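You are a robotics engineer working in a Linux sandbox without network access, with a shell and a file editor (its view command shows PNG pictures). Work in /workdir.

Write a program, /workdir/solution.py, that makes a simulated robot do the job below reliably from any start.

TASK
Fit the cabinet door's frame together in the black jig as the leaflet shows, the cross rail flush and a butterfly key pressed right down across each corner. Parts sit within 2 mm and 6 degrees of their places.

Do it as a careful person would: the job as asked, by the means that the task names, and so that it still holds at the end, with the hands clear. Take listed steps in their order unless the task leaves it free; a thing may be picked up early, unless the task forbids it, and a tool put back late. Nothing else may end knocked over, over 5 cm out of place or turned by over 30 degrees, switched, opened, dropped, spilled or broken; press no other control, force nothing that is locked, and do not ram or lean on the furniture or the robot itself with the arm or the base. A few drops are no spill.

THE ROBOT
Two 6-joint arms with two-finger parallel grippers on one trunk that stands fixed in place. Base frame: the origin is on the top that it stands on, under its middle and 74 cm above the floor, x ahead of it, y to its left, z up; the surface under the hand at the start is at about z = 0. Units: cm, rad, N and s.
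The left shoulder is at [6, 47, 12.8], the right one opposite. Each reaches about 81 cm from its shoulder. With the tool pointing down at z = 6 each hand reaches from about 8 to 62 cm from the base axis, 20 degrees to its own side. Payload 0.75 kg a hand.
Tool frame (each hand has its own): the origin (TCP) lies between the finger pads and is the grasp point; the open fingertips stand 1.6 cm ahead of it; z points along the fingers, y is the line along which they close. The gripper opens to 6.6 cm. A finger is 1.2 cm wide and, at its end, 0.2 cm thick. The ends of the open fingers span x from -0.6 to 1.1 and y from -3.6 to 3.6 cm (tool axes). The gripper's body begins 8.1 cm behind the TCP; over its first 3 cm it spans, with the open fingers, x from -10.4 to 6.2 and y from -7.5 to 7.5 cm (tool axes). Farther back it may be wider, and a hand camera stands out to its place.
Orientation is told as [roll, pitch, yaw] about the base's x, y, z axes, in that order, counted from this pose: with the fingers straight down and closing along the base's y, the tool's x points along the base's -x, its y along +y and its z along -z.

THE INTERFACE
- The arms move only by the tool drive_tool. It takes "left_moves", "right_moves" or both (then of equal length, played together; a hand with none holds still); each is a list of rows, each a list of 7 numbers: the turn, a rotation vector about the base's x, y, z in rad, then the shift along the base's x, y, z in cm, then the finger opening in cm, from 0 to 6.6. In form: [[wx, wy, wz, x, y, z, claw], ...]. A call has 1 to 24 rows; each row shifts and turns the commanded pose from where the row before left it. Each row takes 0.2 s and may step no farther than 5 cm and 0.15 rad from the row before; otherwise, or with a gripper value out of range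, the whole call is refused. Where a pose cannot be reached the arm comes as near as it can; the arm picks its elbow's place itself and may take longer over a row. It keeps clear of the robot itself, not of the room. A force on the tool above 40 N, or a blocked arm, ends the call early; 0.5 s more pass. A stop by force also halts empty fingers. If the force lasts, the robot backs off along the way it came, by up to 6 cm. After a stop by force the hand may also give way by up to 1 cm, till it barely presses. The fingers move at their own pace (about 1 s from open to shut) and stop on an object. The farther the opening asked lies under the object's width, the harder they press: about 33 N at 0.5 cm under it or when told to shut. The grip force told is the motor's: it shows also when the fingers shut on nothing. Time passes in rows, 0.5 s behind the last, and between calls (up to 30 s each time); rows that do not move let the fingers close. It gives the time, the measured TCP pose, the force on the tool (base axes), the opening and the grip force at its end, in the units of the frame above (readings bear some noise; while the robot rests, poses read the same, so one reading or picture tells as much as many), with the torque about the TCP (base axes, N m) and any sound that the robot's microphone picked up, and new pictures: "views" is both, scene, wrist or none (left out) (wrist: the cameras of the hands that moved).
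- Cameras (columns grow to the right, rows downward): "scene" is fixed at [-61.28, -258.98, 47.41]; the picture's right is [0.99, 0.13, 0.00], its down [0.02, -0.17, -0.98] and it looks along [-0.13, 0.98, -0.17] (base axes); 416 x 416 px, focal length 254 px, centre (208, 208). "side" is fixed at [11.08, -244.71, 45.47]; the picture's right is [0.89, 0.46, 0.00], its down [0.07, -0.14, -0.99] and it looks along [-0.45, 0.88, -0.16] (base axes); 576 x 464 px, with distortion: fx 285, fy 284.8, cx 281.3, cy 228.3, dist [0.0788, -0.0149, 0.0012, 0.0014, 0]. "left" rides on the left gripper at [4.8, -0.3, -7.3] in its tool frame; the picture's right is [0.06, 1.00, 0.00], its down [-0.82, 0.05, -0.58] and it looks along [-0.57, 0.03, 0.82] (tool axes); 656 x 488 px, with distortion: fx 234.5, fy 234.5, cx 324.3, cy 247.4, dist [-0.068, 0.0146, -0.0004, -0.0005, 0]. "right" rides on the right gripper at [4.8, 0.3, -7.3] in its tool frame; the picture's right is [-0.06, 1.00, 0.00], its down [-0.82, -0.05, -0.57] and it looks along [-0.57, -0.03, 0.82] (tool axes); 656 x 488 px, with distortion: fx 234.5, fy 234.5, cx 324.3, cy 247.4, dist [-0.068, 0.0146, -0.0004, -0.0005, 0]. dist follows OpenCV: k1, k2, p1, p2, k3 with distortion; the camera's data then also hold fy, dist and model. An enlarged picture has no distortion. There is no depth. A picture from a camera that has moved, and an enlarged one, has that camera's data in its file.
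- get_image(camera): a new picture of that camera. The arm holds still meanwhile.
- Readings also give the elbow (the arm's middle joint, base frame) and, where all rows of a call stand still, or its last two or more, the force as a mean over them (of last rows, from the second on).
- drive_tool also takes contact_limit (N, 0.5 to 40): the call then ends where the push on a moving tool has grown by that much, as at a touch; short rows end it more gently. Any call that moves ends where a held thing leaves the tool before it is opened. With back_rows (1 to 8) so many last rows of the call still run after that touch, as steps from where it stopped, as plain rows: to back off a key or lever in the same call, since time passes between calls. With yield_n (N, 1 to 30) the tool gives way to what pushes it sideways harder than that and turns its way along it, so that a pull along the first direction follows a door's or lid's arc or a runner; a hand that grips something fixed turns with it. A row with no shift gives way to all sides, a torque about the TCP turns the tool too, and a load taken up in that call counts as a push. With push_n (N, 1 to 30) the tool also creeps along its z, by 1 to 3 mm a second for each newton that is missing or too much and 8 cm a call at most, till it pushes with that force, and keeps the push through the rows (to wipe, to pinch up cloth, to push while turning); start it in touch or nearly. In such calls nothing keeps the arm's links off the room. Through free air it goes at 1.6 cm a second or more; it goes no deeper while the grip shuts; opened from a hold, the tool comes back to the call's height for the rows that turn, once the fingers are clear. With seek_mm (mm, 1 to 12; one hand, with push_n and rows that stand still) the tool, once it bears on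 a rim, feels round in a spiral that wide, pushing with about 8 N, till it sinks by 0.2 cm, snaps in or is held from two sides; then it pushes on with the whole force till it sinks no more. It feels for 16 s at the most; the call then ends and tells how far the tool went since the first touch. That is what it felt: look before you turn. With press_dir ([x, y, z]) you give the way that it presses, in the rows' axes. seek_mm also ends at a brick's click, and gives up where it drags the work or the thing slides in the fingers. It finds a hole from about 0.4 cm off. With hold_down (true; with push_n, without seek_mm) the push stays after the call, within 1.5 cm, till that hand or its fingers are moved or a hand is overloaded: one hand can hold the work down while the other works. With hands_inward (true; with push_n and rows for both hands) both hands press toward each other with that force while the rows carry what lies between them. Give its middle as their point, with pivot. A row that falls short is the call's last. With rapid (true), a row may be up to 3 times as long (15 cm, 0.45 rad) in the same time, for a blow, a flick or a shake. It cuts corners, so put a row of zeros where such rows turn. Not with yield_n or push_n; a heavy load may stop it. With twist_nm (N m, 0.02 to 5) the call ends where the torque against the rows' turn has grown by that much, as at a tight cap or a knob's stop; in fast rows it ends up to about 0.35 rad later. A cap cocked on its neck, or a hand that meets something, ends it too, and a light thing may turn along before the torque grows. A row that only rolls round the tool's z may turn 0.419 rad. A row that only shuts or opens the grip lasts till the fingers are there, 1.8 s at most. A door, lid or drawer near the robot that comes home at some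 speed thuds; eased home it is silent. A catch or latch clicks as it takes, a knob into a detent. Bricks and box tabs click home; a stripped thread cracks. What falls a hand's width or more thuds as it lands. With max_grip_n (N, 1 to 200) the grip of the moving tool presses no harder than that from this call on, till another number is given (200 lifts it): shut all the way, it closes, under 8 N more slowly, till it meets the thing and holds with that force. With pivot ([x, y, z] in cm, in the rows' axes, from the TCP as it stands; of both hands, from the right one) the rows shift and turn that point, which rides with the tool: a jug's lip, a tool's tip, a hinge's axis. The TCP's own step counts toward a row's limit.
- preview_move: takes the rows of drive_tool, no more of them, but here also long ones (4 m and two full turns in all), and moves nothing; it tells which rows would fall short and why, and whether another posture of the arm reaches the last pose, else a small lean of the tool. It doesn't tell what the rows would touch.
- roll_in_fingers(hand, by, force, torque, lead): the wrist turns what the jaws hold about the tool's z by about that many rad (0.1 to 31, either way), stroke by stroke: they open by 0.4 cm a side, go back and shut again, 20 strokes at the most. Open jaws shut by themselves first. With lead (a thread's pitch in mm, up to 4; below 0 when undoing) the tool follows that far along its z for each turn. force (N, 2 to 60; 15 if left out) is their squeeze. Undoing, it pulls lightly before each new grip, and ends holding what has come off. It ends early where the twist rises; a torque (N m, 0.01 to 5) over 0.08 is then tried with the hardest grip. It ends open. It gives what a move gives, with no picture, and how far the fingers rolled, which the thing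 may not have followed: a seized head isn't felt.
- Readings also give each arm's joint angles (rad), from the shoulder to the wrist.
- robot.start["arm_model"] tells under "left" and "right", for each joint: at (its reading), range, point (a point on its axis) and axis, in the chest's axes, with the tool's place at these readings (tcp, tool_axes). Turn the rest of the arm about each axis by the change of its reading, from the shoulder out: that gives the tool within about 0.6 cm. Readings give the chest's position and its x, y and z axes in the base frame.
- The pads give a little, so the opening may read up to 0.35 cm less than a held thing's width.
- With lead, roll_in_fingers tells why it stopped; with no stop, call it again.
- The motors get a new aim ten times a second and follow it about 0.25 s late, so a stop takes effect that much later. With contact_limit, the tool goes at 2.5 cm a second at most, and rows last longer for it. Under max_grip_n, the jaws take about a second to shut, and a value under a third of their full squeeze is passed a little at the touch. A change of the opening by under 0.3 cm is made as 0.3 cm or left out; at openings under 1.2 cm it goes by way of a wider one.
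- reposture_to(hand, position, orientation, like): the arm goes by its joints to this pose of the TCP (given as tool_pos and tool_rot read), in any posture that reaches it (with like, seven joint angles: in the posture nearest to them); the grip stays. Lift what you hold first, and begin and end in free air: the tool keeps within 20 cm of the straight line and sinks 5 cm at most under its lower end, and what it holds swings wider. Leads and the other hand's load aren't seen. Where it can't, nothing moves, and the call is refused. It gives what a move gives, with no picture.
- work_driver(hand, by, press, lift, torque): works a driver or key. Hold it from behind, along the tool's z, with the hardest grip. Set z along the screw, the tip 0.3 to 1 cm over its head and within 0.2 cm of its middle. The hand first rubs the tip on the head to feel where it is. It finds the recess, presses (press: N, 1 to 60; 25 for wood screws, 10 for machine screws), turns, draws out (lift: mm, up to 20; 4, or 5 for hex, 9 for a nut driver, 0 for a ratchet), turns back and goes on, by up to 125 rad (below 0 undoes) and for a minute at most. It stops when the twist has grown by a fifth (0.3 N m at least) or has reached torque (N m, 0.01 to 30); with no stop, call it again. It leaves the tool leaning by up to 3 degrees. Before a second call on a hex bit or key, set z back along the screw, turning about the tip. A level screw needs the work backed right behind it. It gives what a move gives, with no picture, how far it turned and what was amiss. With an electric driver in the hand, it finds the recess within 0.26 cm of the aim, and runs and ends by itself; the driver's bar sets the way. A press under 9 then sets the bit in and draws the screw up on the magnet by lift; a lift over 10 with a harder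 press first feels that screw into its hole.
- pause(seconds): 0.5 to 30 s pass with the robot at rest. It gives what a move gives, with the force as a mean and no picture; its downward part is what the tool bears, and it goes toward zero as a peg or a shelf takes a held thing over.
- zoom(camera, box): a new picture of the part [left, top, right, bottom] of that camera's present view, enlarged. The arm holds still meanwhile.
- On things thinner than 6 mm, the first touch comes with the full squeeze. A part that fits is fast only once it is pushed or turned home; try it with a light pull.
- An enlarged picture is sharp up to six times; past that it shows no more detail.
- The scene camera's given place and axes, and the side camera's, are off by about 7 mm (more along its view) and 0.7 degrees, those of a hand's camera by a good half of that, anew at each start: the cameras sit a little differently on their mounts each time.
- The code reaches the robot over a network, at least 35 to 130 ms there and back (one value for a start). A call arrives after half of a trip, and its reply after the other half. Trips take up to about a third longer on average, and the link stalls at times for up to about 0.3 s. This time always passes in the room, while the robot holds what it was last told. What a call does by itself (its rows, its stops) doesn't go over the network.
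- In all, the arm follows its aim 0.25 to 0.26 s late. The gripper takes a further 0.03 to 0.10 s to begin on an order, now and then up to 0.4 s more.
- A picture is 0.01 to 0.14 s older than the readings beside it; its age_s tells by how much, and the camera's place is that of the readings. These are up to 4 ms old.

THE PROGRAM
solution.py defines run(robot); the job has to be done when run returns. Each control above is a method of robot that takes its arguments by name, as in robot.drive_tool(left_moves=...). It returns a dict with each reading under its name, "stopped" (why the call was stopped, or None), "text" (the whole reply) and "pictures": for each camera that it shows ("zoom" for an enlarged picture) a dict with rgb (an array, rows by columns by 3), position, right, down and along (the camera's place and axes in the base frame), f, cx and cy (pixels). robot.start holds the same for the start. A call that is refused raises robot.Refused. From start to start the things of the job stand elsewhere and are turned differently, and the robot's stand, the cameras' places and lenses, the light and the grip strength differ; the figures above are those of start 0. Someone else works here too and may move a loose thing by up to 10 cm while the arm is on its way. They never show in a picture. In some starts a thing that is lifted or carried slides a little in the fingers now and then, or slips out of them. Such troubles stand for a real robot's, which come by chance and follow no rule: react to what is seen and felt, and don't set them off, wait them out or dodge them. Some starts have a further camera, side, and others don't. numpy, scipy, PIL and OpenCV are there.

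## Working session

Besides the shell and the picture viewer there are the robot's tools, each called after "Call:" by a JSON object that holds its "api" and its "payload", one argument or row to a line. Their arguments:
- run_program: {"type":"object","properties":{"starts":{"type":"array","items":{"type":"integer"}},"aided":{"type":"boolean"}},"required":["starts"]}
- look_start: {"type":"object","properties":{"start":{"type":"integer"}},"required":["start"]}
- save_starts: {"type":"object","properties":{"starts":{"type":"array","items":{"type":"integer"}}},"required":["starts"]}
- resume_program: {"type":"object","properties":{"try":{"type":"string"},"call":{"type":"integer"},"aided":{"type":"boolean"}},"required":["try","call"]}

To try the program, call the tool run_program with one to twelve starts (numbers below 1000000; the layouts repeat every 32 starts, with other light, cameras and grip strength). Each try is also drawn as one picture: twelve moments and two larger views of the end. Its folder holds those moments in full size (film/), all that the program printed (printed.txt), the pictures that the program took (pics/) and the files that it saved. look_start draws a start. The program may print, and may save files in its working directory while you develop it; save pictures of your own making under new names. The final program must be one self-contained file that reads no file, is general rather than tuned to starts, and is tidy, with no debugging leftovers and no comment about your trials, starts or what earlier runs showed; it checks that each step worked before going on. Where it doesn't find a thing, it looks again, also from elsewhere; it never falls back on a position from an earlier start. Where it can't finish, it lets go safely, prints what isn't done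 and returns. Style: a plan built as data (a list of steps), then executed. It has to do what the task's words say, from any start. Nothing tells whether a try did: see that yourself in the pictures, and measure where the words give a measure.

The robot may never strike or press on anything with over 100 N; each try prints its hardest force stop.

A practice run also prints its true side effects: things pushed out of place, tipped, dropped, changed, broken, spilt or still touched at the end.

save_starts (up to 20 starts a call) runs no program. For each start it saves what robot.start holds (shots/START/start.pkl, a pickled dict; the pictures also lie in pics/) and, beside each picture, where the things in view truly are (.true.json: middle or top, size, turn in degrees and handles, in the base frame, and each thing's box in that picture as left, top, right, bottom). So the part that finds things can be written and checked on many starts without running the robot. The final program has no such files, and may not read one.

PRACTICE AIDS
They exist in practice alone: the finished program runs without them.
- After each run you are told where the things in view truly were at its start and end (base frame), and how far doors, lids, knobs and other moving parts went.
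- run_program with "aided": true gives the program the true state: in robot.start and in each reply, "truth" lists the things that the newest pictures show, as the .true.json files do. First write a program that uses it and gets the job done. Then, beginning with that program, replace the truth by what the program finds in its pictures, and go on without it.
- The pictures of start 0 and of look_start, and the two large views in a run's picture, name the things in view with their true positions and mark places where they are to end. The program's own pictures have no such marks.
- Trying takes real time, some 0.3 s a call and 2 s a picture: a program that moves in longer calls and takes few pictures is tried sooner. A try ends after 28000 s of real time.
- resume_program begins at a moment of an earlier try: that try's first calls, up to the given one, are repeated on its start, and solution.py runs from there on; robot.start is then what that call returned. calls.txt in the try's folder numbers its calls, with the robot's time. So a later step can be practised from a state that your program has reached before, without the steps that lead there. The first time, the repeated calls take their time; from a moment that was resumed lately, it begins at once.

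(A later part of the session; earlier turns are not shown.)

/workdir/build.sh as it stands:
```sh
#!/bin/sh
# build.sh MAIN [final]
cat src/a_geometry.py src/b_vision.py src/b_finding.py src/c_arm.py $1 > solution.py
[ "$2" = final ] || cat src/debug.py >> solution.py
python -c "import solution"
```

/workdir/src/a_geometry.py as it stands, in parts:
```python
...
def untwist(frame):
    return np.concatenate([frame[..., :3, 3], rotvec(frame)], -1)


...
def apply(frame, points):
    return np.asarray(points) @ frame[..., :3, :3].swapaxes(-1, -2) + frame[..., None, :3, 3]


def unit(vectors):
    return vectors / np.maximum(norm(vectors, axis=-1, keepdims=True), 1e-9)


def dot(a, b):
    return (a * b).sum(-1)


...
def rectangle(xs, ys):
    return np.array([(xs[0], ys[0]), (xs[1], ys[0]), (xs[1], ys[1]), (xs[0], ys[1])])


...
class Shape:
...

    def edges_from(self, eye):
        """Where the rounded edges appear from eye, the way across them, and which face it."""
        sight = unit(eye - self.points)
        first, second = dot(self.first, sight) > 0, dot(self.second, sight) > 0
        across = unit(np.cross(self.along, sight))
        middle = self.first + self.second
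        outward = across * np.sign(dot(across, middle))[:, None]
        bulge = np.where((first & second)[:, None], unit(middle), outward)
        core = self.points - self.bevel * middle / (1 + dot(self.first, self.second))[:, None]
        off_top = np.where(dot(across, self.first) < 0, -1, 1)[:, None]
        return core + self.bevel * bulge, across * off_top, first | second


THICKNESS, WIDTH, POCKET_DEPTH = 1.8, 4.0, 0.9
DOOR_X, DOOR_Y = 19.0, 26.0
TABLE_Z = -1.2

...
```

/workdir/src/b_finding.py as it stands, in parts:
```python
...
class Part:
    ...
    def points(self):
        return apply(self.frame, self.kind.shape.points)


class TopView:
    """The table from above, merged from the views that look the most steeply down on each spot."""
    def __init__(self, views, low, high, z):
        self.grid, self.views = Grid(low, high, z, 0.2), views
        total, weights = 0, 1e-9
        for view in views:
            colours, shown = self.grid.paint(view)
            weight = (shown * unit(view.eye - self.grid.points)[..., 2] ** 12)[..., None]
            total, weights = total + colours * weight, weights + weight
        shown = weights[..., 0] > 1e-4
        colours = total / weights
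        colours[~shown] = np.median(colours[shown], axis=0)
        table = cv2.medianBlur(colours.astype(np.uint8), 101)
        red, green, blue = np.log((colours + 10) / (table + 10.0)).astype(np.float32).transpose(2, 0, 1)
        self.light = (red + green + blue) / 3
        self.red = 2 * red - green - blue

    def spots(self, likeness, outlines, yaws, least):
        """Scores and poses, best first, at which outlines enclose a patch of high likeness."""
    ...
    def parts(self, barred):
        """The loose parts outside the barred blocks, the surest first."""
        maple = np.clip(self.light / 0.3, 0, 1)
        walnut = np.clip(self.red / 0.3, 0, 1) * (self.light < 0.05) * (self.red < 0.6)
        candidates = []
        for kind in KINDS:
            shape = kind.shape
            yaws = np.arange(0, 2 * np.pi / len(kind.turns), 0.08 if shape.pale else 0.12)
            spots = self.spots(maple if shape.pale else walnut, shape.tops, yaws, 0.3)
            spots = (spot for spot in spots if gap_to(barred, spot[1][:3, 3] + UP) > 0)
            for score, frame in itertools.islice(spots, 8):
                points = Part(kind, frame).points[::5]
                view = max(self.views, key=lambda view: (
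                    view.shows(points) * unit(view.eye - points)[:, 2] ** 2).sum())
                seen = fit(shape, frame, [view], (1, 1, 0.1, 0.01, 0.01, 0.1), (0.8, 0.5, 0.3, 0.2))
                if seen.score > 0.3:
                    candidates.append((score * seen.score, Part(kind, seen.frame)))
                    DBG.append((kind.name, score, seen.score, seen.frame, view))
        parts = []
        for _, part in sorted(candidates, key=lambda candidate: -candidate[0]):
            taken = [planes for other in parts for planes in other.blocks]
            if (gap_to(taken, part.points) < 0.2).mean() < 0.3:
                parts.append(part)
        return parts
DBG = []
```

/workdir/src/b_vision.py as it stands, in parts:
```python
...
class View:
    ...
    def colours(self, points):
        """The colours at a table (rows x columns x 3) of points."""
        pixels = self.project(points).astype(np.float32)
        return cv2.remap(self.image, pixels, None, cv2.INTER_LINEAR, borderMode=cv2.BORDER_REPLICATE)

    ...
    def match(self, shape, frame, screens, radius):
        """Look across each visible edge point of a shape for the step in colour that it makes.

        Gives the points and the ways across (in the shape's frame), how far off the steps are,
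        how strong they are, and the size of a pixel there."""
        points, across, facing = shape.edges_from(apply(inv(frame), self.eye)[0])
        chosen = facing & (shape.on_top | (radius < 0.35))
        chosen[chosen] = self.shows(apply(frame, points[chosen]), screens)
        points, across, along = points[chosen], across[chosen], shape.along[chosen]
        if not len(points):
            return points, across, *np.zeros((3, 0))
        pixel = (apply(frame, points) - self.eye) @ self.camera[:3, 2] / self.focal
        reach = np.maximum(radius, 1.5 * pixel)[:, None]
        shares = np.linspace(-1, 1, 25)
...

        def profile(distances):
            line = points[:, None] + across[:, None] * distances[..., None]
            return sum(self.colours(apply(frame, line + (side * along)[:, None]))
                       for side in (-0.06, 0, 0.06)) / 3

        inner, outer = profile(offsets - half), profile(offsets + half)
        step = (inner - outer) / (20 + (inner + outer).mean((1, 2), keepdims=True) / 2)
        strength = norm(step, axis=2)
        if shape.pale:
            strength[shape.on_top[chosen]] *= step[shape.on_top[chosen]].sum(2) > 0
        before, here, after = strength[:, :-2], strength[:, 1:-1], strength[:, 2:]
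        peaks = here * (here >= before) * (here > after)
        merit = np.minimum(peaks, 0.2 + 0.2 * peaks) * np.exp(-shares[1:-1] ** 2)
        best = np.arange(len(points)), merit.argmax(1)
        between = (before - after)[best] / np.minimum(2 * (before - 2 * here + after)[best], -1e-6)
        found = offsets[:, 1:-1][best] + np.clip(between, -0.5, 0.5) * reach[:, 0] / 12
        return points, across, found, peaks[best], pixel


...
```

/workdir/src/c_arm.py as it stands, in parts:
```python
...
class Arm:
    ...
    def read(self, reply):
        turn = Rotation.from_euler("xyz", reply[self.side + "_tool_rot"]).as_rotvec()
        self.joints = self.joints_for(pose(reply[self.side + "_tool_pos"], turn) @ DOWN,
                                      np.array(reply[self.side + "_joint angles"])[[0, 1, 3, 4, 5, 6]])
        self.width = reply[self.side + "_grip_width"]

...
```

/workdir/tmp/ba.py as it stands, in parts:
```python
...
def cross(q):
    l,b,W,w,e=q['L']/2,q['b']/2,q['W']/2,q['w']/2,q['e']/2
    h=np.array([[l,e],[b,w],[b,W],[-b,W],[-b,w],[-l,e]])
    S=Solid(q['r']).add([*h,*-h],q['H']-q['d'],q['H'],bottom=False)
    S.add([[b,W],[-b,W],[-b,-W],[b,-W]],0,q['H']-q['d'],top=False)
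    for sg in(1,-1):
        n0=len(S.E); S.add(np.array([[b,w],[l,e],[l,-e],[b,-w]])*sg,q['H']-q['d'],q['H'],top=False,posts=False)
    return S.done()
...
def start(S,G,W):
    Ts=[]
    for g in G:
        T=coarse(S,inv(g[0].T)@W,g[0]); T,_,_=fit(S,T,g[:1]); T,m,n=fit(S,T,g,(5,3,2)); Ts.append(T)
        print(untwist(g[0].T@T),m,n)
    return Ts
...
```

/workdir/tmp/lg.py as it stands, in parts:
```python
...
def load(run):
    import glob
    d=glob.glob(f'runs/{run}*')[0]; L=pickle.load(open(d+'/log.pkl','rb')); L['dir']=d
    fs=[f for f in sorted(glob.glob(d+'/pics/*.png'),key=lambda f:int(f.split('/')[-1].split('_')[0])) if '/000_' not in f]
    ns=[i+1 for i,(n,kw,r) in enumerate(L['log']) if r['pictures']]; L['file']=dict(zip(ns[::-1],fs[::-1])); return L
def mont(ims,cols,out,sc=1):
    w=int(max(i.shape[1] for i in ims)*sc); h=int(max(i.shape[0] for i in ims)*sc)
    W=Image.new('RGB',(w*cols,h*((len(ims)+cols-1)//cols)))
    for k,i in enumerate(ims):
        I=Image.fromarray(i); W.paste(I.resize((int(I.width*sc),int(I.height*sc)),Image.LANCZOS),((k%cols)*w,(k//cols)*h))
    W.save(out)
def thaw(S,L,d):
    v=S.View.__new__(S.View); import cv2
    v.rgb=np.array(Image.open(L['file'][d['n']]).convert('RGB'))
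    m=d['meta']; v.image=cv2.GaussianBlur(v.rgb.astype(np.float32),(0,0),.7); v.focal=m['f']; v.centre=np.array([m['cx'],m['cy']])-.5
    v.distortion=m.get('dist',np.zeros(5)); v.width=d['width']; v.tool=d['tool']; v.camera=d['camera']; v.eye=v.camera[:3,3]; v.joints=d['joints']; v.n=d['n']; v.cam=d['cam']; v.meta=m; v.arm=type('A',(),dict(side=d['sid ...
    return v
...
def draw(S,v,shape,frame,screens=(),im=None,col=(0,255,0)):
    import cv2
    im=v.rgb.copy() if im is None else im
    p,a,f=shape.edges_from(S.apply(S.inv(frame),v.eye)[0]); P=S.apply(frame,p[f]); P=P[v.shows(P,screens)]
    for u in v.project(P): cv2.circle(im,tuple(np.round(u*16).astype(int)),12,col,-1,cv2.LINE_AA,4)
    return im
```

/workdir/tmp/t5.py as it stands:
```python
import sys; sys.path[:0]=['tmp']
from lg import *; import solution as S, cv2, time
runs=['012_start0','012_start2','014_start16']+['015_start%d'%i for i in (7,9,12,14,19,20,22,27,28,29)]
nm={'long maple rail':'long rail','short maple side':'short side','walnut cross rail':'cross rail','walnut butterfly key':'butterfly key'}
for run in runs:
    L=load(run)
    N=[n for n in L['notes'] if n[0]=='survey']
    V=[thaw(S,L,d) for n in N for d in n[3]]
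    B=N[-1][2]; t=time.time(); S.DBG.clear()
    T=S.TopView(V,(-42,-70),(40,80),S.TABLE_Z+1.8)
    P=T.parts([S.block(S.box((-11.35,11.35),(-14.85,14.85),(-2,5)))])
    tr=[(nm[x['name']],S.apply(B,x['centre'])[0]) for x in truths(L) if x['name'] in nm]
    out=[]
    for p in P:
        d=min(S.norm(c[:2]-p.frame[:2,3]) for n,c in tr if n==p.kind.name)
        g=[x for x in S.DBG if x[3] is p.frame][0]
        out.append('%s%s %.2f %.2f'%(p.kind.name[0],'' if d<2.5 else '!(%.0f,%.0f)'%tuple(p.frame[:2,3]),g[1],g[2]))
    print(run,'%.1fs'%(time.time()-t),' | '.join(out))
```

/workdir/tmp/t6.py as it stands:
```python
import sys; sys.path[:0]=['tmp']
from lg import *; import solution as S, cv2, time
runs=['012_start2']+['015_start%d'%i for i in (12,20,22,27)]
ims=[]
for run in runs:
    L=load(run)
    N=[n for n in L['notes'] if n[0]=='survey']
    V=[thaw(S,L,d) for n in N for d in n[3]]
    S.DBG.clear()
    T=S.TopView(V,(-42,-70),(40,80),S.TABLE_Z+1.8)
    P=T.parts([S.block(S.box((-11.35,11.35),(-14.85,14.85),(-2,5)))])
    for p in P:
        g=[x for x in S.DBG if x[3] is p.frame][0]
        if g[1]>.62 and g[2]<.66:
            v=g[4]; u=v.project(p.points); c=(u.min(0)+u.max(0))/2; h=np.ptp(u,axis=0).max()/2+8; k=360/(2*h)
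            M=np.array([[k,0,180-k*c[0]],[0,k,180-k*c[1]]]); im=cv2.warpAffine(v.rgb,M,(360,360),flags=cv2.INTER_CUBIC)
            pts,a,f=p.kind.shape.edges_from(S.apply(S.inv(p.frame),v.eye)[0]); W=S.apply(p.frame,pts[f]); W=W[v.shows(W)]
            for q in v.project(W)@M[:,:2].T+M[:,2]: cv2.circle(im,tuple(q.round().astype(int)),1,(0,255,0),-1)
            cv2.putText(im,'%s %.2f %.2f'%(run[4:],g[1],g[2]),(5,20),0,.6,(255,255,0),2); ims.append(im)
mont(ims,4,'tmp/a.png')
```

View /workdir/tmp/a.png

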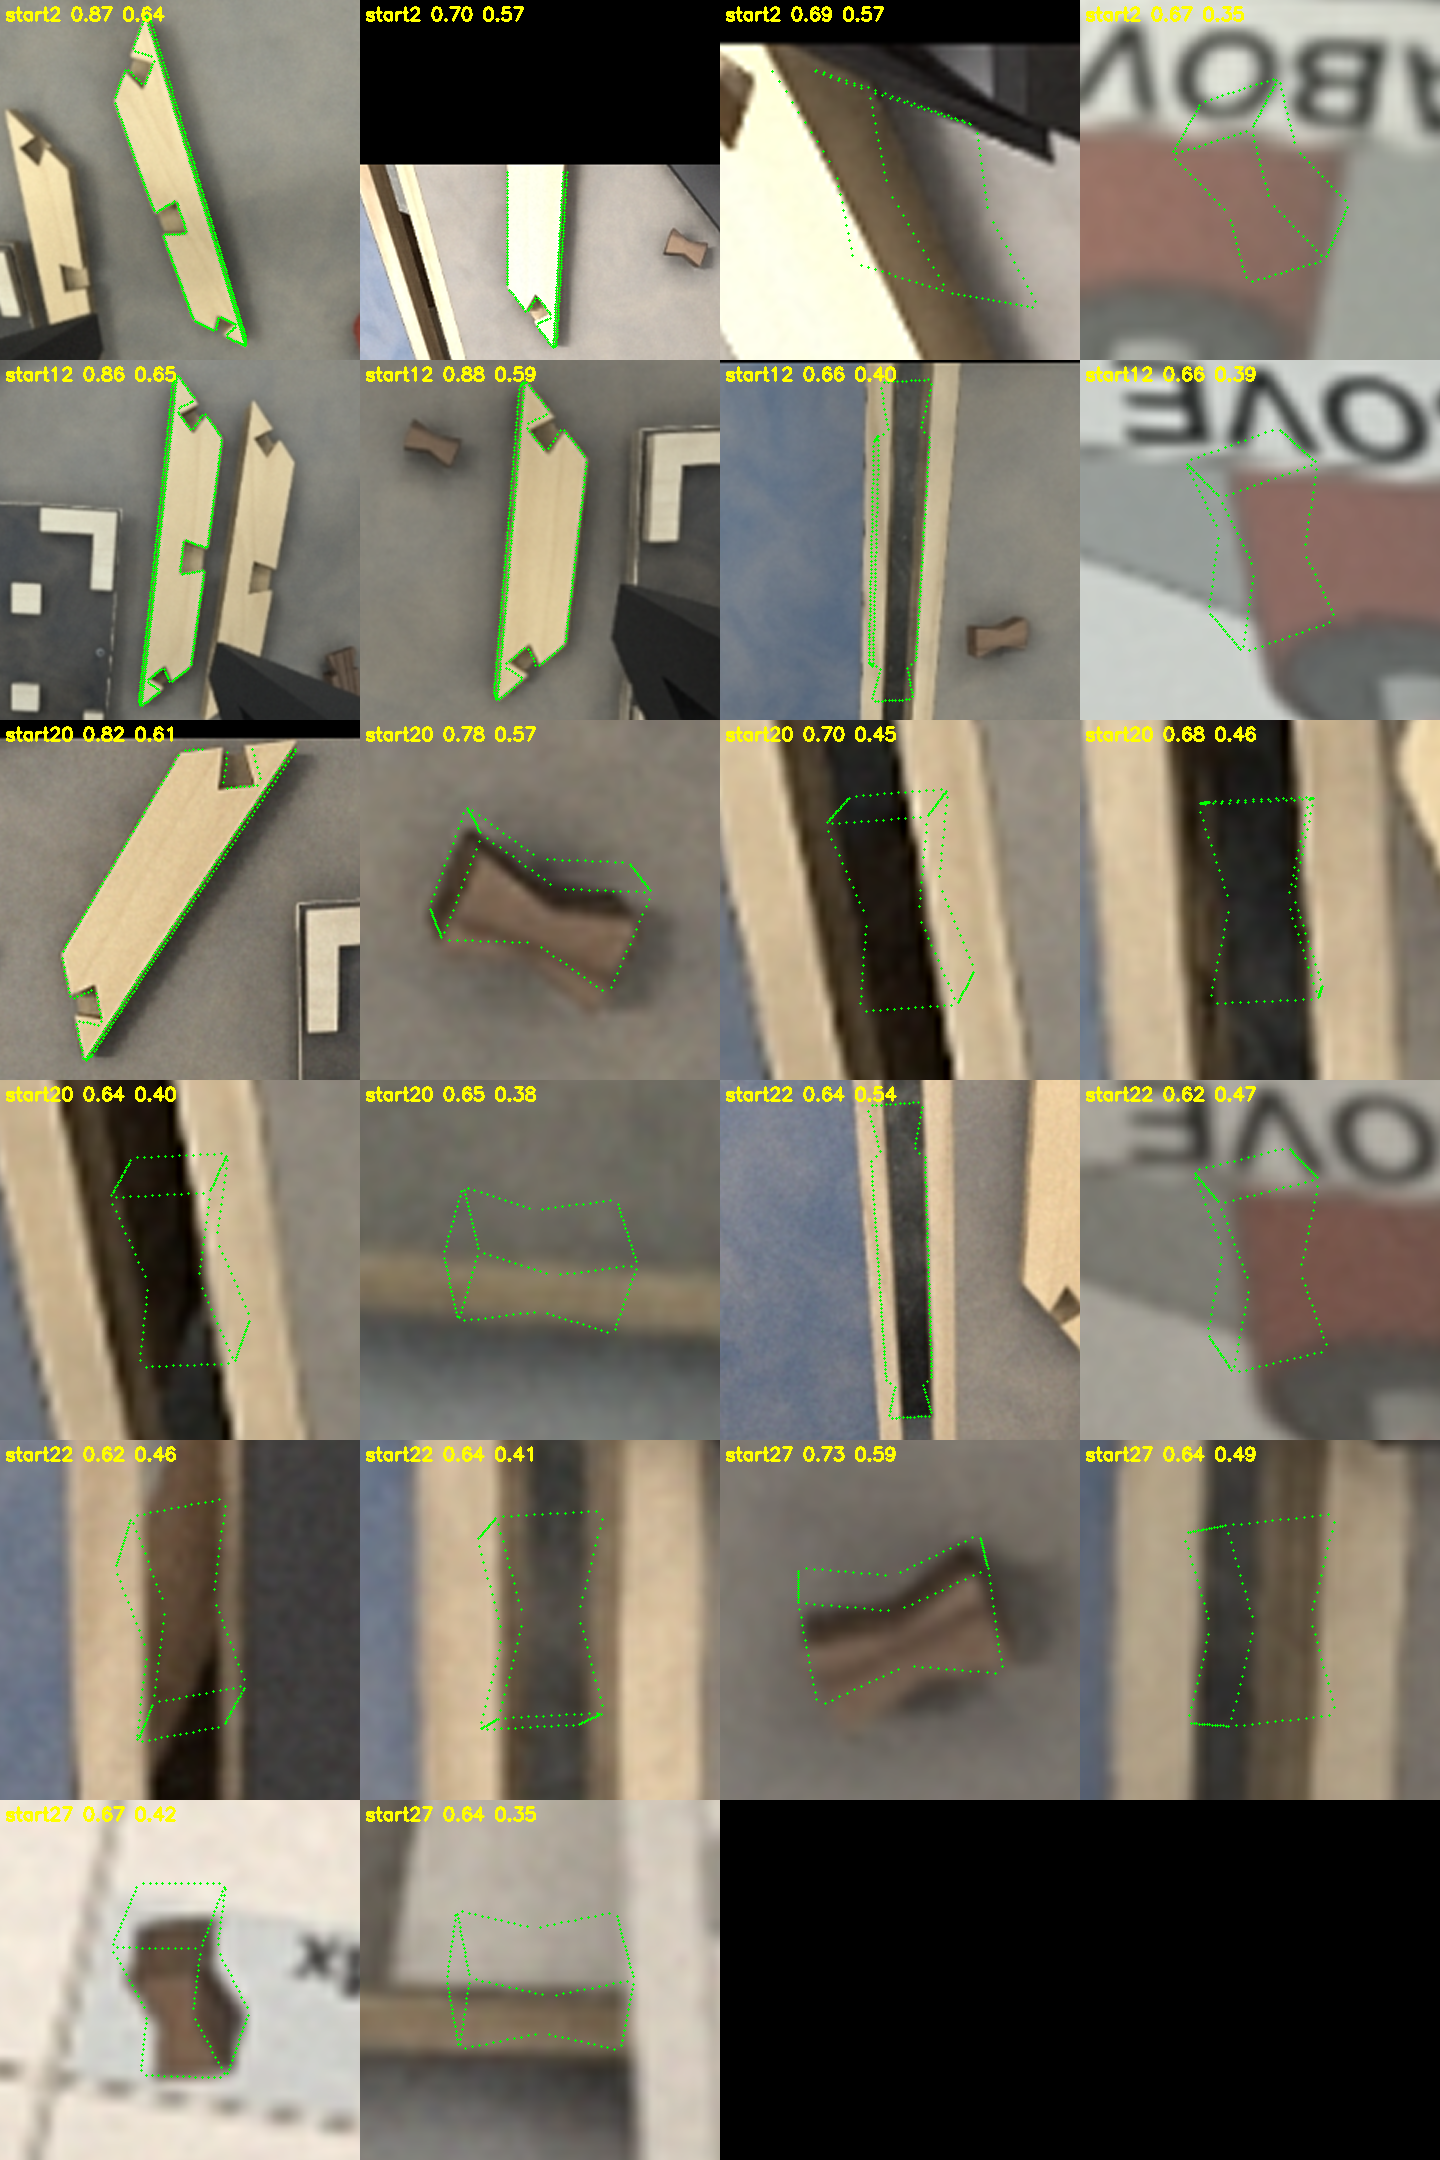

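```bash
cd /workdir; python - <<'E'
import re
p='src/a_geometry.py'; s=open(p).read()
old=s[s.index('    def edges_from(self, eye):'):s.index('THICKNESS, WIDTH, POCKET_DEPTH')]
new='''    def edges_from(self, eye):
        """Where the rounded edges appear from eye, the way across them, which of them stand out,
        and which have the top, being better lit, paler than what lies beyond."""
        sight = unit(eye - self.points)
        first, second = dot(self.first, sight), dot(self.second, sight)
        across = unit(np.cross(self.along, sight))
        middle = self.first + self.second
        outward = across * np.sign(dot(across, middle))[:, None]
        bulge = np.where(((first > 0) & (second > 0))[:, None], unit(middle), outward)
        core = self.points - self.bevel * middle / (1 + dot(self.first, self.second))[:, None]
        off_top = np.where(dot(across, self.first) < 0, -1, 1)[:, None]
        return (core + self.bevel * bulge, across * off_top, np.maximum(first, second) > 0.25,
                self.on_top & (self.pale | (first > 0.1)))


'''
s=s.replace(old,new); open(p,'w').write(s)
p='src/b_vision.py'; s=open(p).read()
s=s.replace("points, across, facing = shape.edges_from(","points, across, facing, paler = shape.edges_from(")
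s=s.replace('''        strength = norm(step, axis=2)
        if shape.pale:
            strength[shape.on_top[chosen]] *= step[shape.on_top[chosen]].sum(2) > 0
''','''        light = step.mean(2, keepdims=True)
        strength = norm(light + 2.5 * (step - light), axis=2)
        strength[paler[chosen]] *= light[paler[chosen], :, 0] > 0
''')
open(p,'w').write(s)
p='src/b_finding.py'; s=open(p).read()
s=s.replace("walnut = np.clip(self.red / 0.3, 0, 1) * (self.light < 0.05) * (self.red < 0.6)","walnut = np.clip(self.red / 0.3, 0, 1) * (self.light < 0.05) * (self.red < 0.6)")
open(p,'w').write(s)
E
sed -i 's/pts,a,f=p.kind/pts,a,f,_=p.kind/' tmp/t6.py; sed -i 's/p,a,f=shape.edges_from/p,a,f,_=shape.edges_from/' tmp/lg.py
sed -i "s/for p in P:/for p in [p for p in P if [x for x in S.DBG if x[3] is p.frame][0][2]>.55]:/; s/d<2.5/d<4/" tmp/t5.py
./build.sh tmp/e1.py; python tmp/t5.py | cut -c1-300
```

```text
012_start0 4.7s l 0.86 0.92 | s 0.84 0.89 | s 0.83 0.89 | l 0.77 0.92 | b 0.71 0.97 | b 0.71 0.96 | b 0.72 0.95 | b 0.69 0.94 | c 0.74 0.79 | b!(14,-53) 0.67 0.60 | b!(-7,74) 0.68 0.59 | c!(-2,-53) 0.61 0.57
012_start2 4.6s l 0.88 0.92 | l 0.87 0.91 | s 0.87 0.89 | b 0.83 0.89 | b 0.75 0.91 | b 0.74 0.89 | b 0.69 0.93 | s 0.70 0.90 | c 0.77 0.70 | c!(29,-52) 0.45 0.65
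014_start16 4.5s l 0.87 0.91 | b 0.80 0.99 | b 0.79 0.97 | s 0.84 0.89 | l 0.82 0.91 | s 0.81 0.91 | b 0.73 0.91 | c 0.77 0.86 | b 0.71 0.90 | b!(15,-53) 0.61 0.56
015_start7 4.8s l 0.87 0.91 | l 0.84 0.92 | c 0.78 0.92 | s 0.78 0.89 | b 0.69 0.99 | b 0.75 0.90 | b 0.66 0.94 | b 0.74 0.83 | s 0.74 0.79 | l!(17,1) 0.53 0.63
015_start9 4.8s l 0.87 0.92 | l 0.86 0.92 | b 0.78 0.97 | s 0.85 0.89 | b 0.74 0.93 | s 0.77 0.89 | b 0.73 0.92 | c 0.77 0.85 | b 0.74 0.82
015_start12 4.6s l 0.86 0.92 | l 0.85 0.92 | b 0.78 1.00 | s 0.88 0.88 | s 0.85 0.89 | b 0.77 0.91 | b 0.73 0.86 | b 0.64 0.98 | c 0.81 0.76
015_start14 4.8s l 0.88 0.92 | l 0.85 0.92 | c 0.81 0.96 | s 0.86 0.89 | s 0.84 0.89 | b 0.78 0.96 | b 0.70 0.97 | b 0.78 0.84 | b 0.72 0.90 | l!(17,-1) 0.55 0.58
015_start19 5.0s l 0.88 0.91 | l 0.86 0.92 | s 0.87 0.89 | b 0.78 0.99 | s 0.85 0.88 | b 0.77 0.96 | c 0.74 0.94 | b 0.72 0.87 | b 0.77 0.77 | b!(35,64) 0.61 0.66 | b!(17,-53) 0.64 0.56 | b!(35,-22) 0.59 0.59
015_start20 5.0s c 0.83 0.97 | l 0.86 0.91 | b 0.78 0.99 | s 0.84 0.89 | l 0.84 0.89 | s 0.82 0.88 | b 0.78 0.89 | b 0.78 0.80 | b 0.71 0.86 | b!(15,-53) 0.70 0.59 | b!(-16,-53) 0.68 0.60 | l!(16,-1) 0.53 0.57 | c!(18,-52) 0.47 0.59
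015_start22 4.8s l 0.88 0.89 | l 0.83 0.90 | s 0.82 0.89 | s 0.86 0.85 | b 0.77 0.94 | b 0.77 0.93 | b 0.77 0.87 | b 0.74 0.90 | c 0.75 0.87
015_start27 4.9s l 0.86 0.91 | s 0.88 0.89 | s 0.84 0.89 | l 0.81 0.91 | b 0.78 0.90 | b 0.69 0.97 | b 0.73 0.92 | c 0.79 0.85 | b 0.75 0.69 | l!(17,-0) 0.55 0.60
015_start28 4.9s l 0.87 0.92 | s 0.86 0.89 | l 0.80 0.92 | s 0.83 0.86 | b 0.75 0.93 | b 0.71 0.97 | c 0.77 0.89 | b 0.68 0.91 | b 0.72 0.84
015_start29 4.9s l 0.85 0.92 | l 0.86 0.91 | b 0.80 0.97 | s 0.87 0.89 | b 0.79 0.97 | s 0.85 0.89 | b 0.81 0.91 | b 0.73 0.91 | c 0.75 0.74
```

```bash
cd /workdir; python - <<'E'
p='src/b_finding.py'; s=open(p).read()
s=s.replace("spots = self.spots(maple if shape.pale else walnut, shape.tops, yaws, 0.3)","spots = self.spots(maple if shape.pale else walnut, shape.tops, yaws, 0.4)")
s=s.replace("if seen.score > 0.3:","if seen.score > 0.65 and score * seen.score > 0.44:")
s=s.replace('''        self.red = 2 * red - green - blue
''','''        self.red = 2 * red - green - blue
        self.white = np.log(colours.min(2) + 10).astype(np.float32)
''')
s=s.replace("DBG = []",'''
    def leaflet(self):
        """The standing leaflet as a block, found by the white edge at its foot behind the jig."""
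        edge = np.clip(self.white - np.roll(self.white, 6, axis=1), -0.15, 0.15) / 0.15
        edge[self.grid.points[..., 0] < 13.5] = 0
        edge[self.grid.points[..., 0] > 25] = 0
        line = rectangle((0, 1.2), (-21, 21))
        return [(s,f) for s,f in itertools.islice(self.spots(edge, [line], np.arange(-0.3, 0.3, 0.02), 0.3),2)]

    def sleeves(self):
        disc = 2.2 * np.array([(np.cos(a), np.sin(a)) for a in np.arange(8) * np.pi / 4])
        return list(self.spots(np.clip(self.red / 0.4 - 1, 0, 1), [disc], [0], 0.3))
DBG = []''')
open(p,'w').write(s)
E
./build.sh tmp/e1.py; cat > tmp/t7.py <<'E'
import sys; sys.path[:0]=['tmp']
from lg import *; import solution as S, cv2, time
runs=['012_start0','012_start2','014_start16']+['015_start%d'%i for i in (7,9,12,14,19,20,22,27,28,29)]
ims=[]
for run in runs:
    L=load(run)
    N=[n for n in L['notes'] if n[0]=='survey']
    V=[thaw(S,L,d) for n in N for d in n[3]]
    T=S.TopView(V,(-42,-70),(40,80),S.TABLE_Z+1.8)
    lf=T.leaflet(); sl=T.sleeves()
    print(run,[(round(float(s),2),S.untwist(f)[[0,1,5]].round(2).tolist()) for s,f in lf],'S',[(round(float(s),2),f[:2,3].round(0).tolist()) for s,f in sl])
    im=np.dstack([np.clip((T.white-4)*150,0,255).astype(np.uint8)]*3).copy()
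    for s,f in lf[:1]:
        q=(S.apply(f,[(0,-21,0),(0,21,0)])[:,:2]-(-42,-70))/.2; cv2.line(im,*[tuple(a) for a in q.astype(int)],(255,0,0),2)
    for s,f in sl: cv2.circle(im,tuple(((f[:2,3]-(-42,-70))/.2).astype(int)),11,(0,255,0),2)
    ims.append(im.swapaxes(0,1)[::-1,::-1][:300])
mont(ims,3,'tmp/a.png',.8)
E
python tmp/t7.py
```

```text
012_start0 [(0.97, [15.6, 1.6, 0.02]), (0.94, [15.6, -1.0, 0.02])] S [(0.68, [-5.0, 49.0])]
012_start2 [(0.9, [15.4, -2.6, 0.06]), (0.84, [15.6, -5.2, 0.06])] S [(0.71, [-5.0, 48.0]), (0.31, [-21.0, -53.0])]
014_start16 [(0.72, [14.6, -4.6, -0.06]), (0.65, [14.8, -2.0, -0.06])] S [(0.71, [-5.0, 49.0])]
015_start7 [(0.8, [14.4, 0.4, 0.0]), (0.73, [14.4, -2.2, 0.0])] S [(0.64, [-5.0, 48.0])]
015_start9 [(0.84, [15.8, -3.8, 0.0]), (0.77, [15.6, -1.2, 0.0])] S [(0.67, [-4.0, 48.0])]
015_start12 [(0.8, [15.6, 0.8, 0.0]), (0.74, [15.6, 3.4, 0.0])] S [(0.64, [-4.0, 48.0]), (0.31, [-3.0, 50.0])]
015_start14 [(0.87, [15.4, -1.8, 0.02]), (0.81, [15.4, -4.4, 0.02])] S [(0.62, [-5.0, 48.0]), (0.35, [-3.0, 51.0])]
015_start19 [(0.97, [16.0, 0.4, 0.0]), (0.88, [16.0, 3.0, 0.0])] S [(0.59, [-6.0, 48.0]), (0.5, [-4.0, 50.0])]
015_start20 [(0.78, [13.6, -3.8, -0.02]), (0.73, [13.6, -6.4, -0.02])] S [(0.45, [-4.0, 49.0]), (0.34, [-6.0, 48.0])]
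015_start22 [(0.78, [15.2, 0.6, 0.0]), (0.72, [15.4, -2.0, -0.02])] S [(0.66, [-4.0, 48.0]), (0.39, [-5.0, 51.0])]
015_start27 [(0.83, [15.0, -1.8, 0.0]), (0.77, [15.0, 0.8, 0.0])] S [(0.68, [-5.0, 49.0])]
015_start28 [(0.97, [15.4, -1.4, -0.04]), (0.9, [15.6, 1.2, -0.04])] S [(0.68, [-5.0, 49.0])]
015_start29 [(0.8, [14.8, 9.4, -0.04]), (0.76, [15.0, 12.0, -0.04])] S [(0.65, [-6.0, 49.0]), (0.34, [-5.0, 47.0])]
```

View /workdir/tmp/a.png

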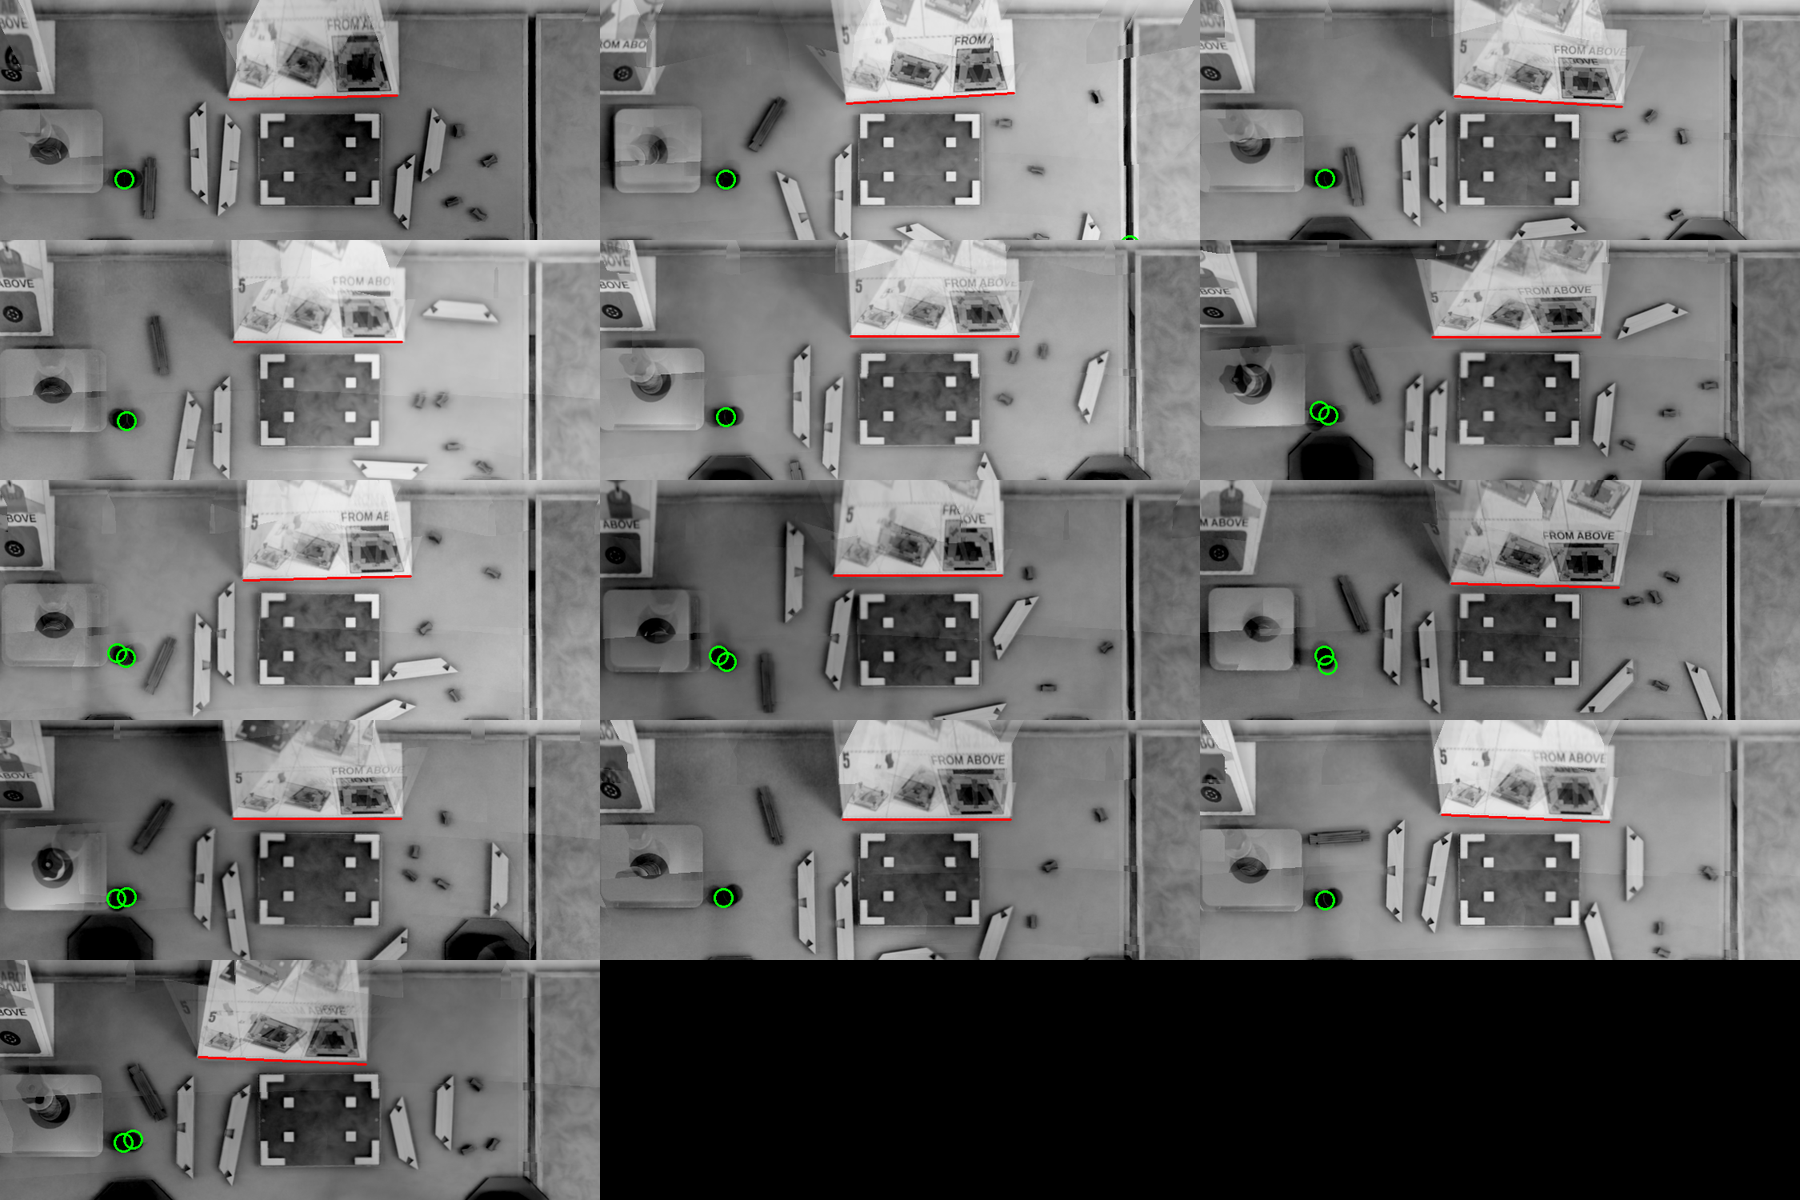

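```bash
cd /workdir; python - <<'E'
import pickle,numpy as np
s=pickle.load(open('shots/0/start.pkl','rb'))
for k in ('left','right'): print(np.round(s['arm_model'][k]['range'],2).tolist())
import glob
L=pickle.load(open(glob.glob('runs/015_start7')[0]+'/log.pkl','rb'))
n,kw,r=L['log'][1]; print(r.keys()); print(r['text'][:900])
E
ls runs/015_start7 runs/015_start7/pics | head -20; head -5 runs/015_start7/calls.txt; grep -c . tmp/layouts.txt; ls shots | wc -l; python -c "
import json;d=json.load(open('shots/0/pics/000_right.true.json'));print(str(d)[:1500])"
```

```text
[[-3.05, 3.05], [-1.82, 1.22], [0.0, 0.0], [0.03, 3.11], [-3.05, 3.05], [-1.83, 2.2], [-3.05, 3.05]]
[[-3.05, 3.05], [-1.82, 1.22], [0.0, 0.0], [0.03, 3.11], [-3.05, 3.05], [-1.83, 2.2], [-3.05, 3.05]]
dict_keys(['stopped', 'text', 'time', 'left_tool_pos', 'left_tool_rot', 'left_contact_force', 'left_torque', 'left_grip_width', 'left_gripper_force', 'left_joint angles', 'left_elbow', 'right_tool_pos', 'right_tool_rot', 'right_contact_force', 'right_torque', 'right_grip_width', 'right_gripper_force', 'right_joint angles', 'right_elbow', "left joints allow a turn about the tool's z of", 'chest position', 'chest axes', 'truth', 'pictures'])
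time: 6.3
left_tool_pos: [33.19, 61.26, 30.42]
left_tool_rot: [0.014, 0.021, 0.667]
left_contact_force: [7.6, 3.3, 5.8]
left_torque: [0.0, 0.1, 0.13]
left_grip_width: 6.6
left_gripper_force: 0.0
left_joint angles: [-0.476, -0.131, 0.0, 1.463, -0.01, 1.833, 0.187]
left_elbow: [7.79, 47.89, 43.29]
right_tool_pos: [31.71, -27.24, 24.1]
right_tool_rot: [-0.012, 0.016, 0.002]
right_contact_force: [-0.5, -0.3, -0.7]
right_torque: [0.08, -0.05, 0.03]
right_grip_width: 6.6
right_gripper_force: 0.1
right_joint angles: [0.654, -0.103, 0.0, 1.646, 0.0, 1.618, 0.653]
right_elbow: [8.3, -45.31, 43.29]
left joints allow a turn about the tool's z of: [3.142, -2.793]
chest position: [-0.0, 0.01, 12.79]
chest axes: [[1.0, 0.0, 0.0], [0.0, 1.0, 0.0], [0.0, 0.0, 1.0]]
runs/015_start7:
calls.txt
film
film.png
log.pkl
pics
printed.txt
solution.py

runs/015_start7/pics:
000_left.json
000_left.png
000_right.json
000_right.png
000_scene.json
000_scene.png
000_side.json
000_side.png
012_left.json
012_left.png
1 0.9 s reposture_to
2 6.3 s drive_tool
3 8.7 s drive_tool
4 9.5 s reposture_to
5 11.1 s drive_tool
359
32
{'time_s': 0.0, 'things': [{'name': 'long maple rail', 'centre': [34.6, 17.5, 0.9], 'size': [25.8, 4.0, 1.8], 'yaw': 175.0, 'tilt': 0, 'foot_top_z': [0.0, 1.8], 'box': [589, 106, 659, 225]}, {'name': 'long maple rail', 'centre': [37.6, 25.2, 0.9], 'size': [25.8, 4.0, 1.8], 'yaw': 1.0, 'tilt': 0, 'foot_top_z': [0.0, 1.8], 'box': [614, 179, 658, 238]}, {'name': 'short maple side', 'centre': [28.0, -26.0, 0.9], 'size': [18.8, 4.0, 1.8], 'yaw': -5.0, 'tilt': 0, 'foot_top_z': [0.0, 1.8], 'box': [273, -6, 323, 179]}, {'name': 'short maple side', 'centre': [39.4, -33.7, 0.9], 'size': [18.8, 4.0, 1.8], 'yaw': 172.0, 'tilt': 0, 'foot_top_z': [0.0, 1.8], 'box': [231, 117, 276, 257]}, {'name': 'walnut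 cross rail', 'centre': [28.7, 37.5, 0.9], 'size': [14.9, 2.6, 1.8], 'yaw': 178.0, 'tilt': 0, 'foot_top_z': [0.0, 1.8]}, {'name': 'walnut butterfly key', 'centre': [25.3, -38.2, 1.0], 'size': [3.0, 1.7, 2.0], 'yaw': 110.0, 'tilt': 0, 'foot_top_z': [0.0, 2.0], 'box': [156, 53, 200, 89]}, {'name': 'walnut butterfly key', 'centre': [22.2, -44.6, 1.0], 'size': [3.0, 1.7, 2.0], 'yaw': 51.0, 'tilt': 0, 'foot_top_z': [0.0, 2.0], 'box': [73, 15, 127, 62]}, {'name': 'walnut butterfly key', 'centre': [35.6, -47.4, 1.0], 'size': [3.0, 1.7, 2.0], 'yaw': 120.0, 'tilt': 0, 'foot_top_z': [0.0, 2.0], 'box': [126, 165, 160, 194]}, {'name': 'walnut butterfly key', 'centre': [43.2, -39.6, 1.0], 'size': [3.0, 1.7, 2.0], 'yaw': 5.0, 'tilt': 0, 'foot_top_z': [0.0, 2.0], 'box': [209, 212, 225, 223]}, {'name': 'ca
```

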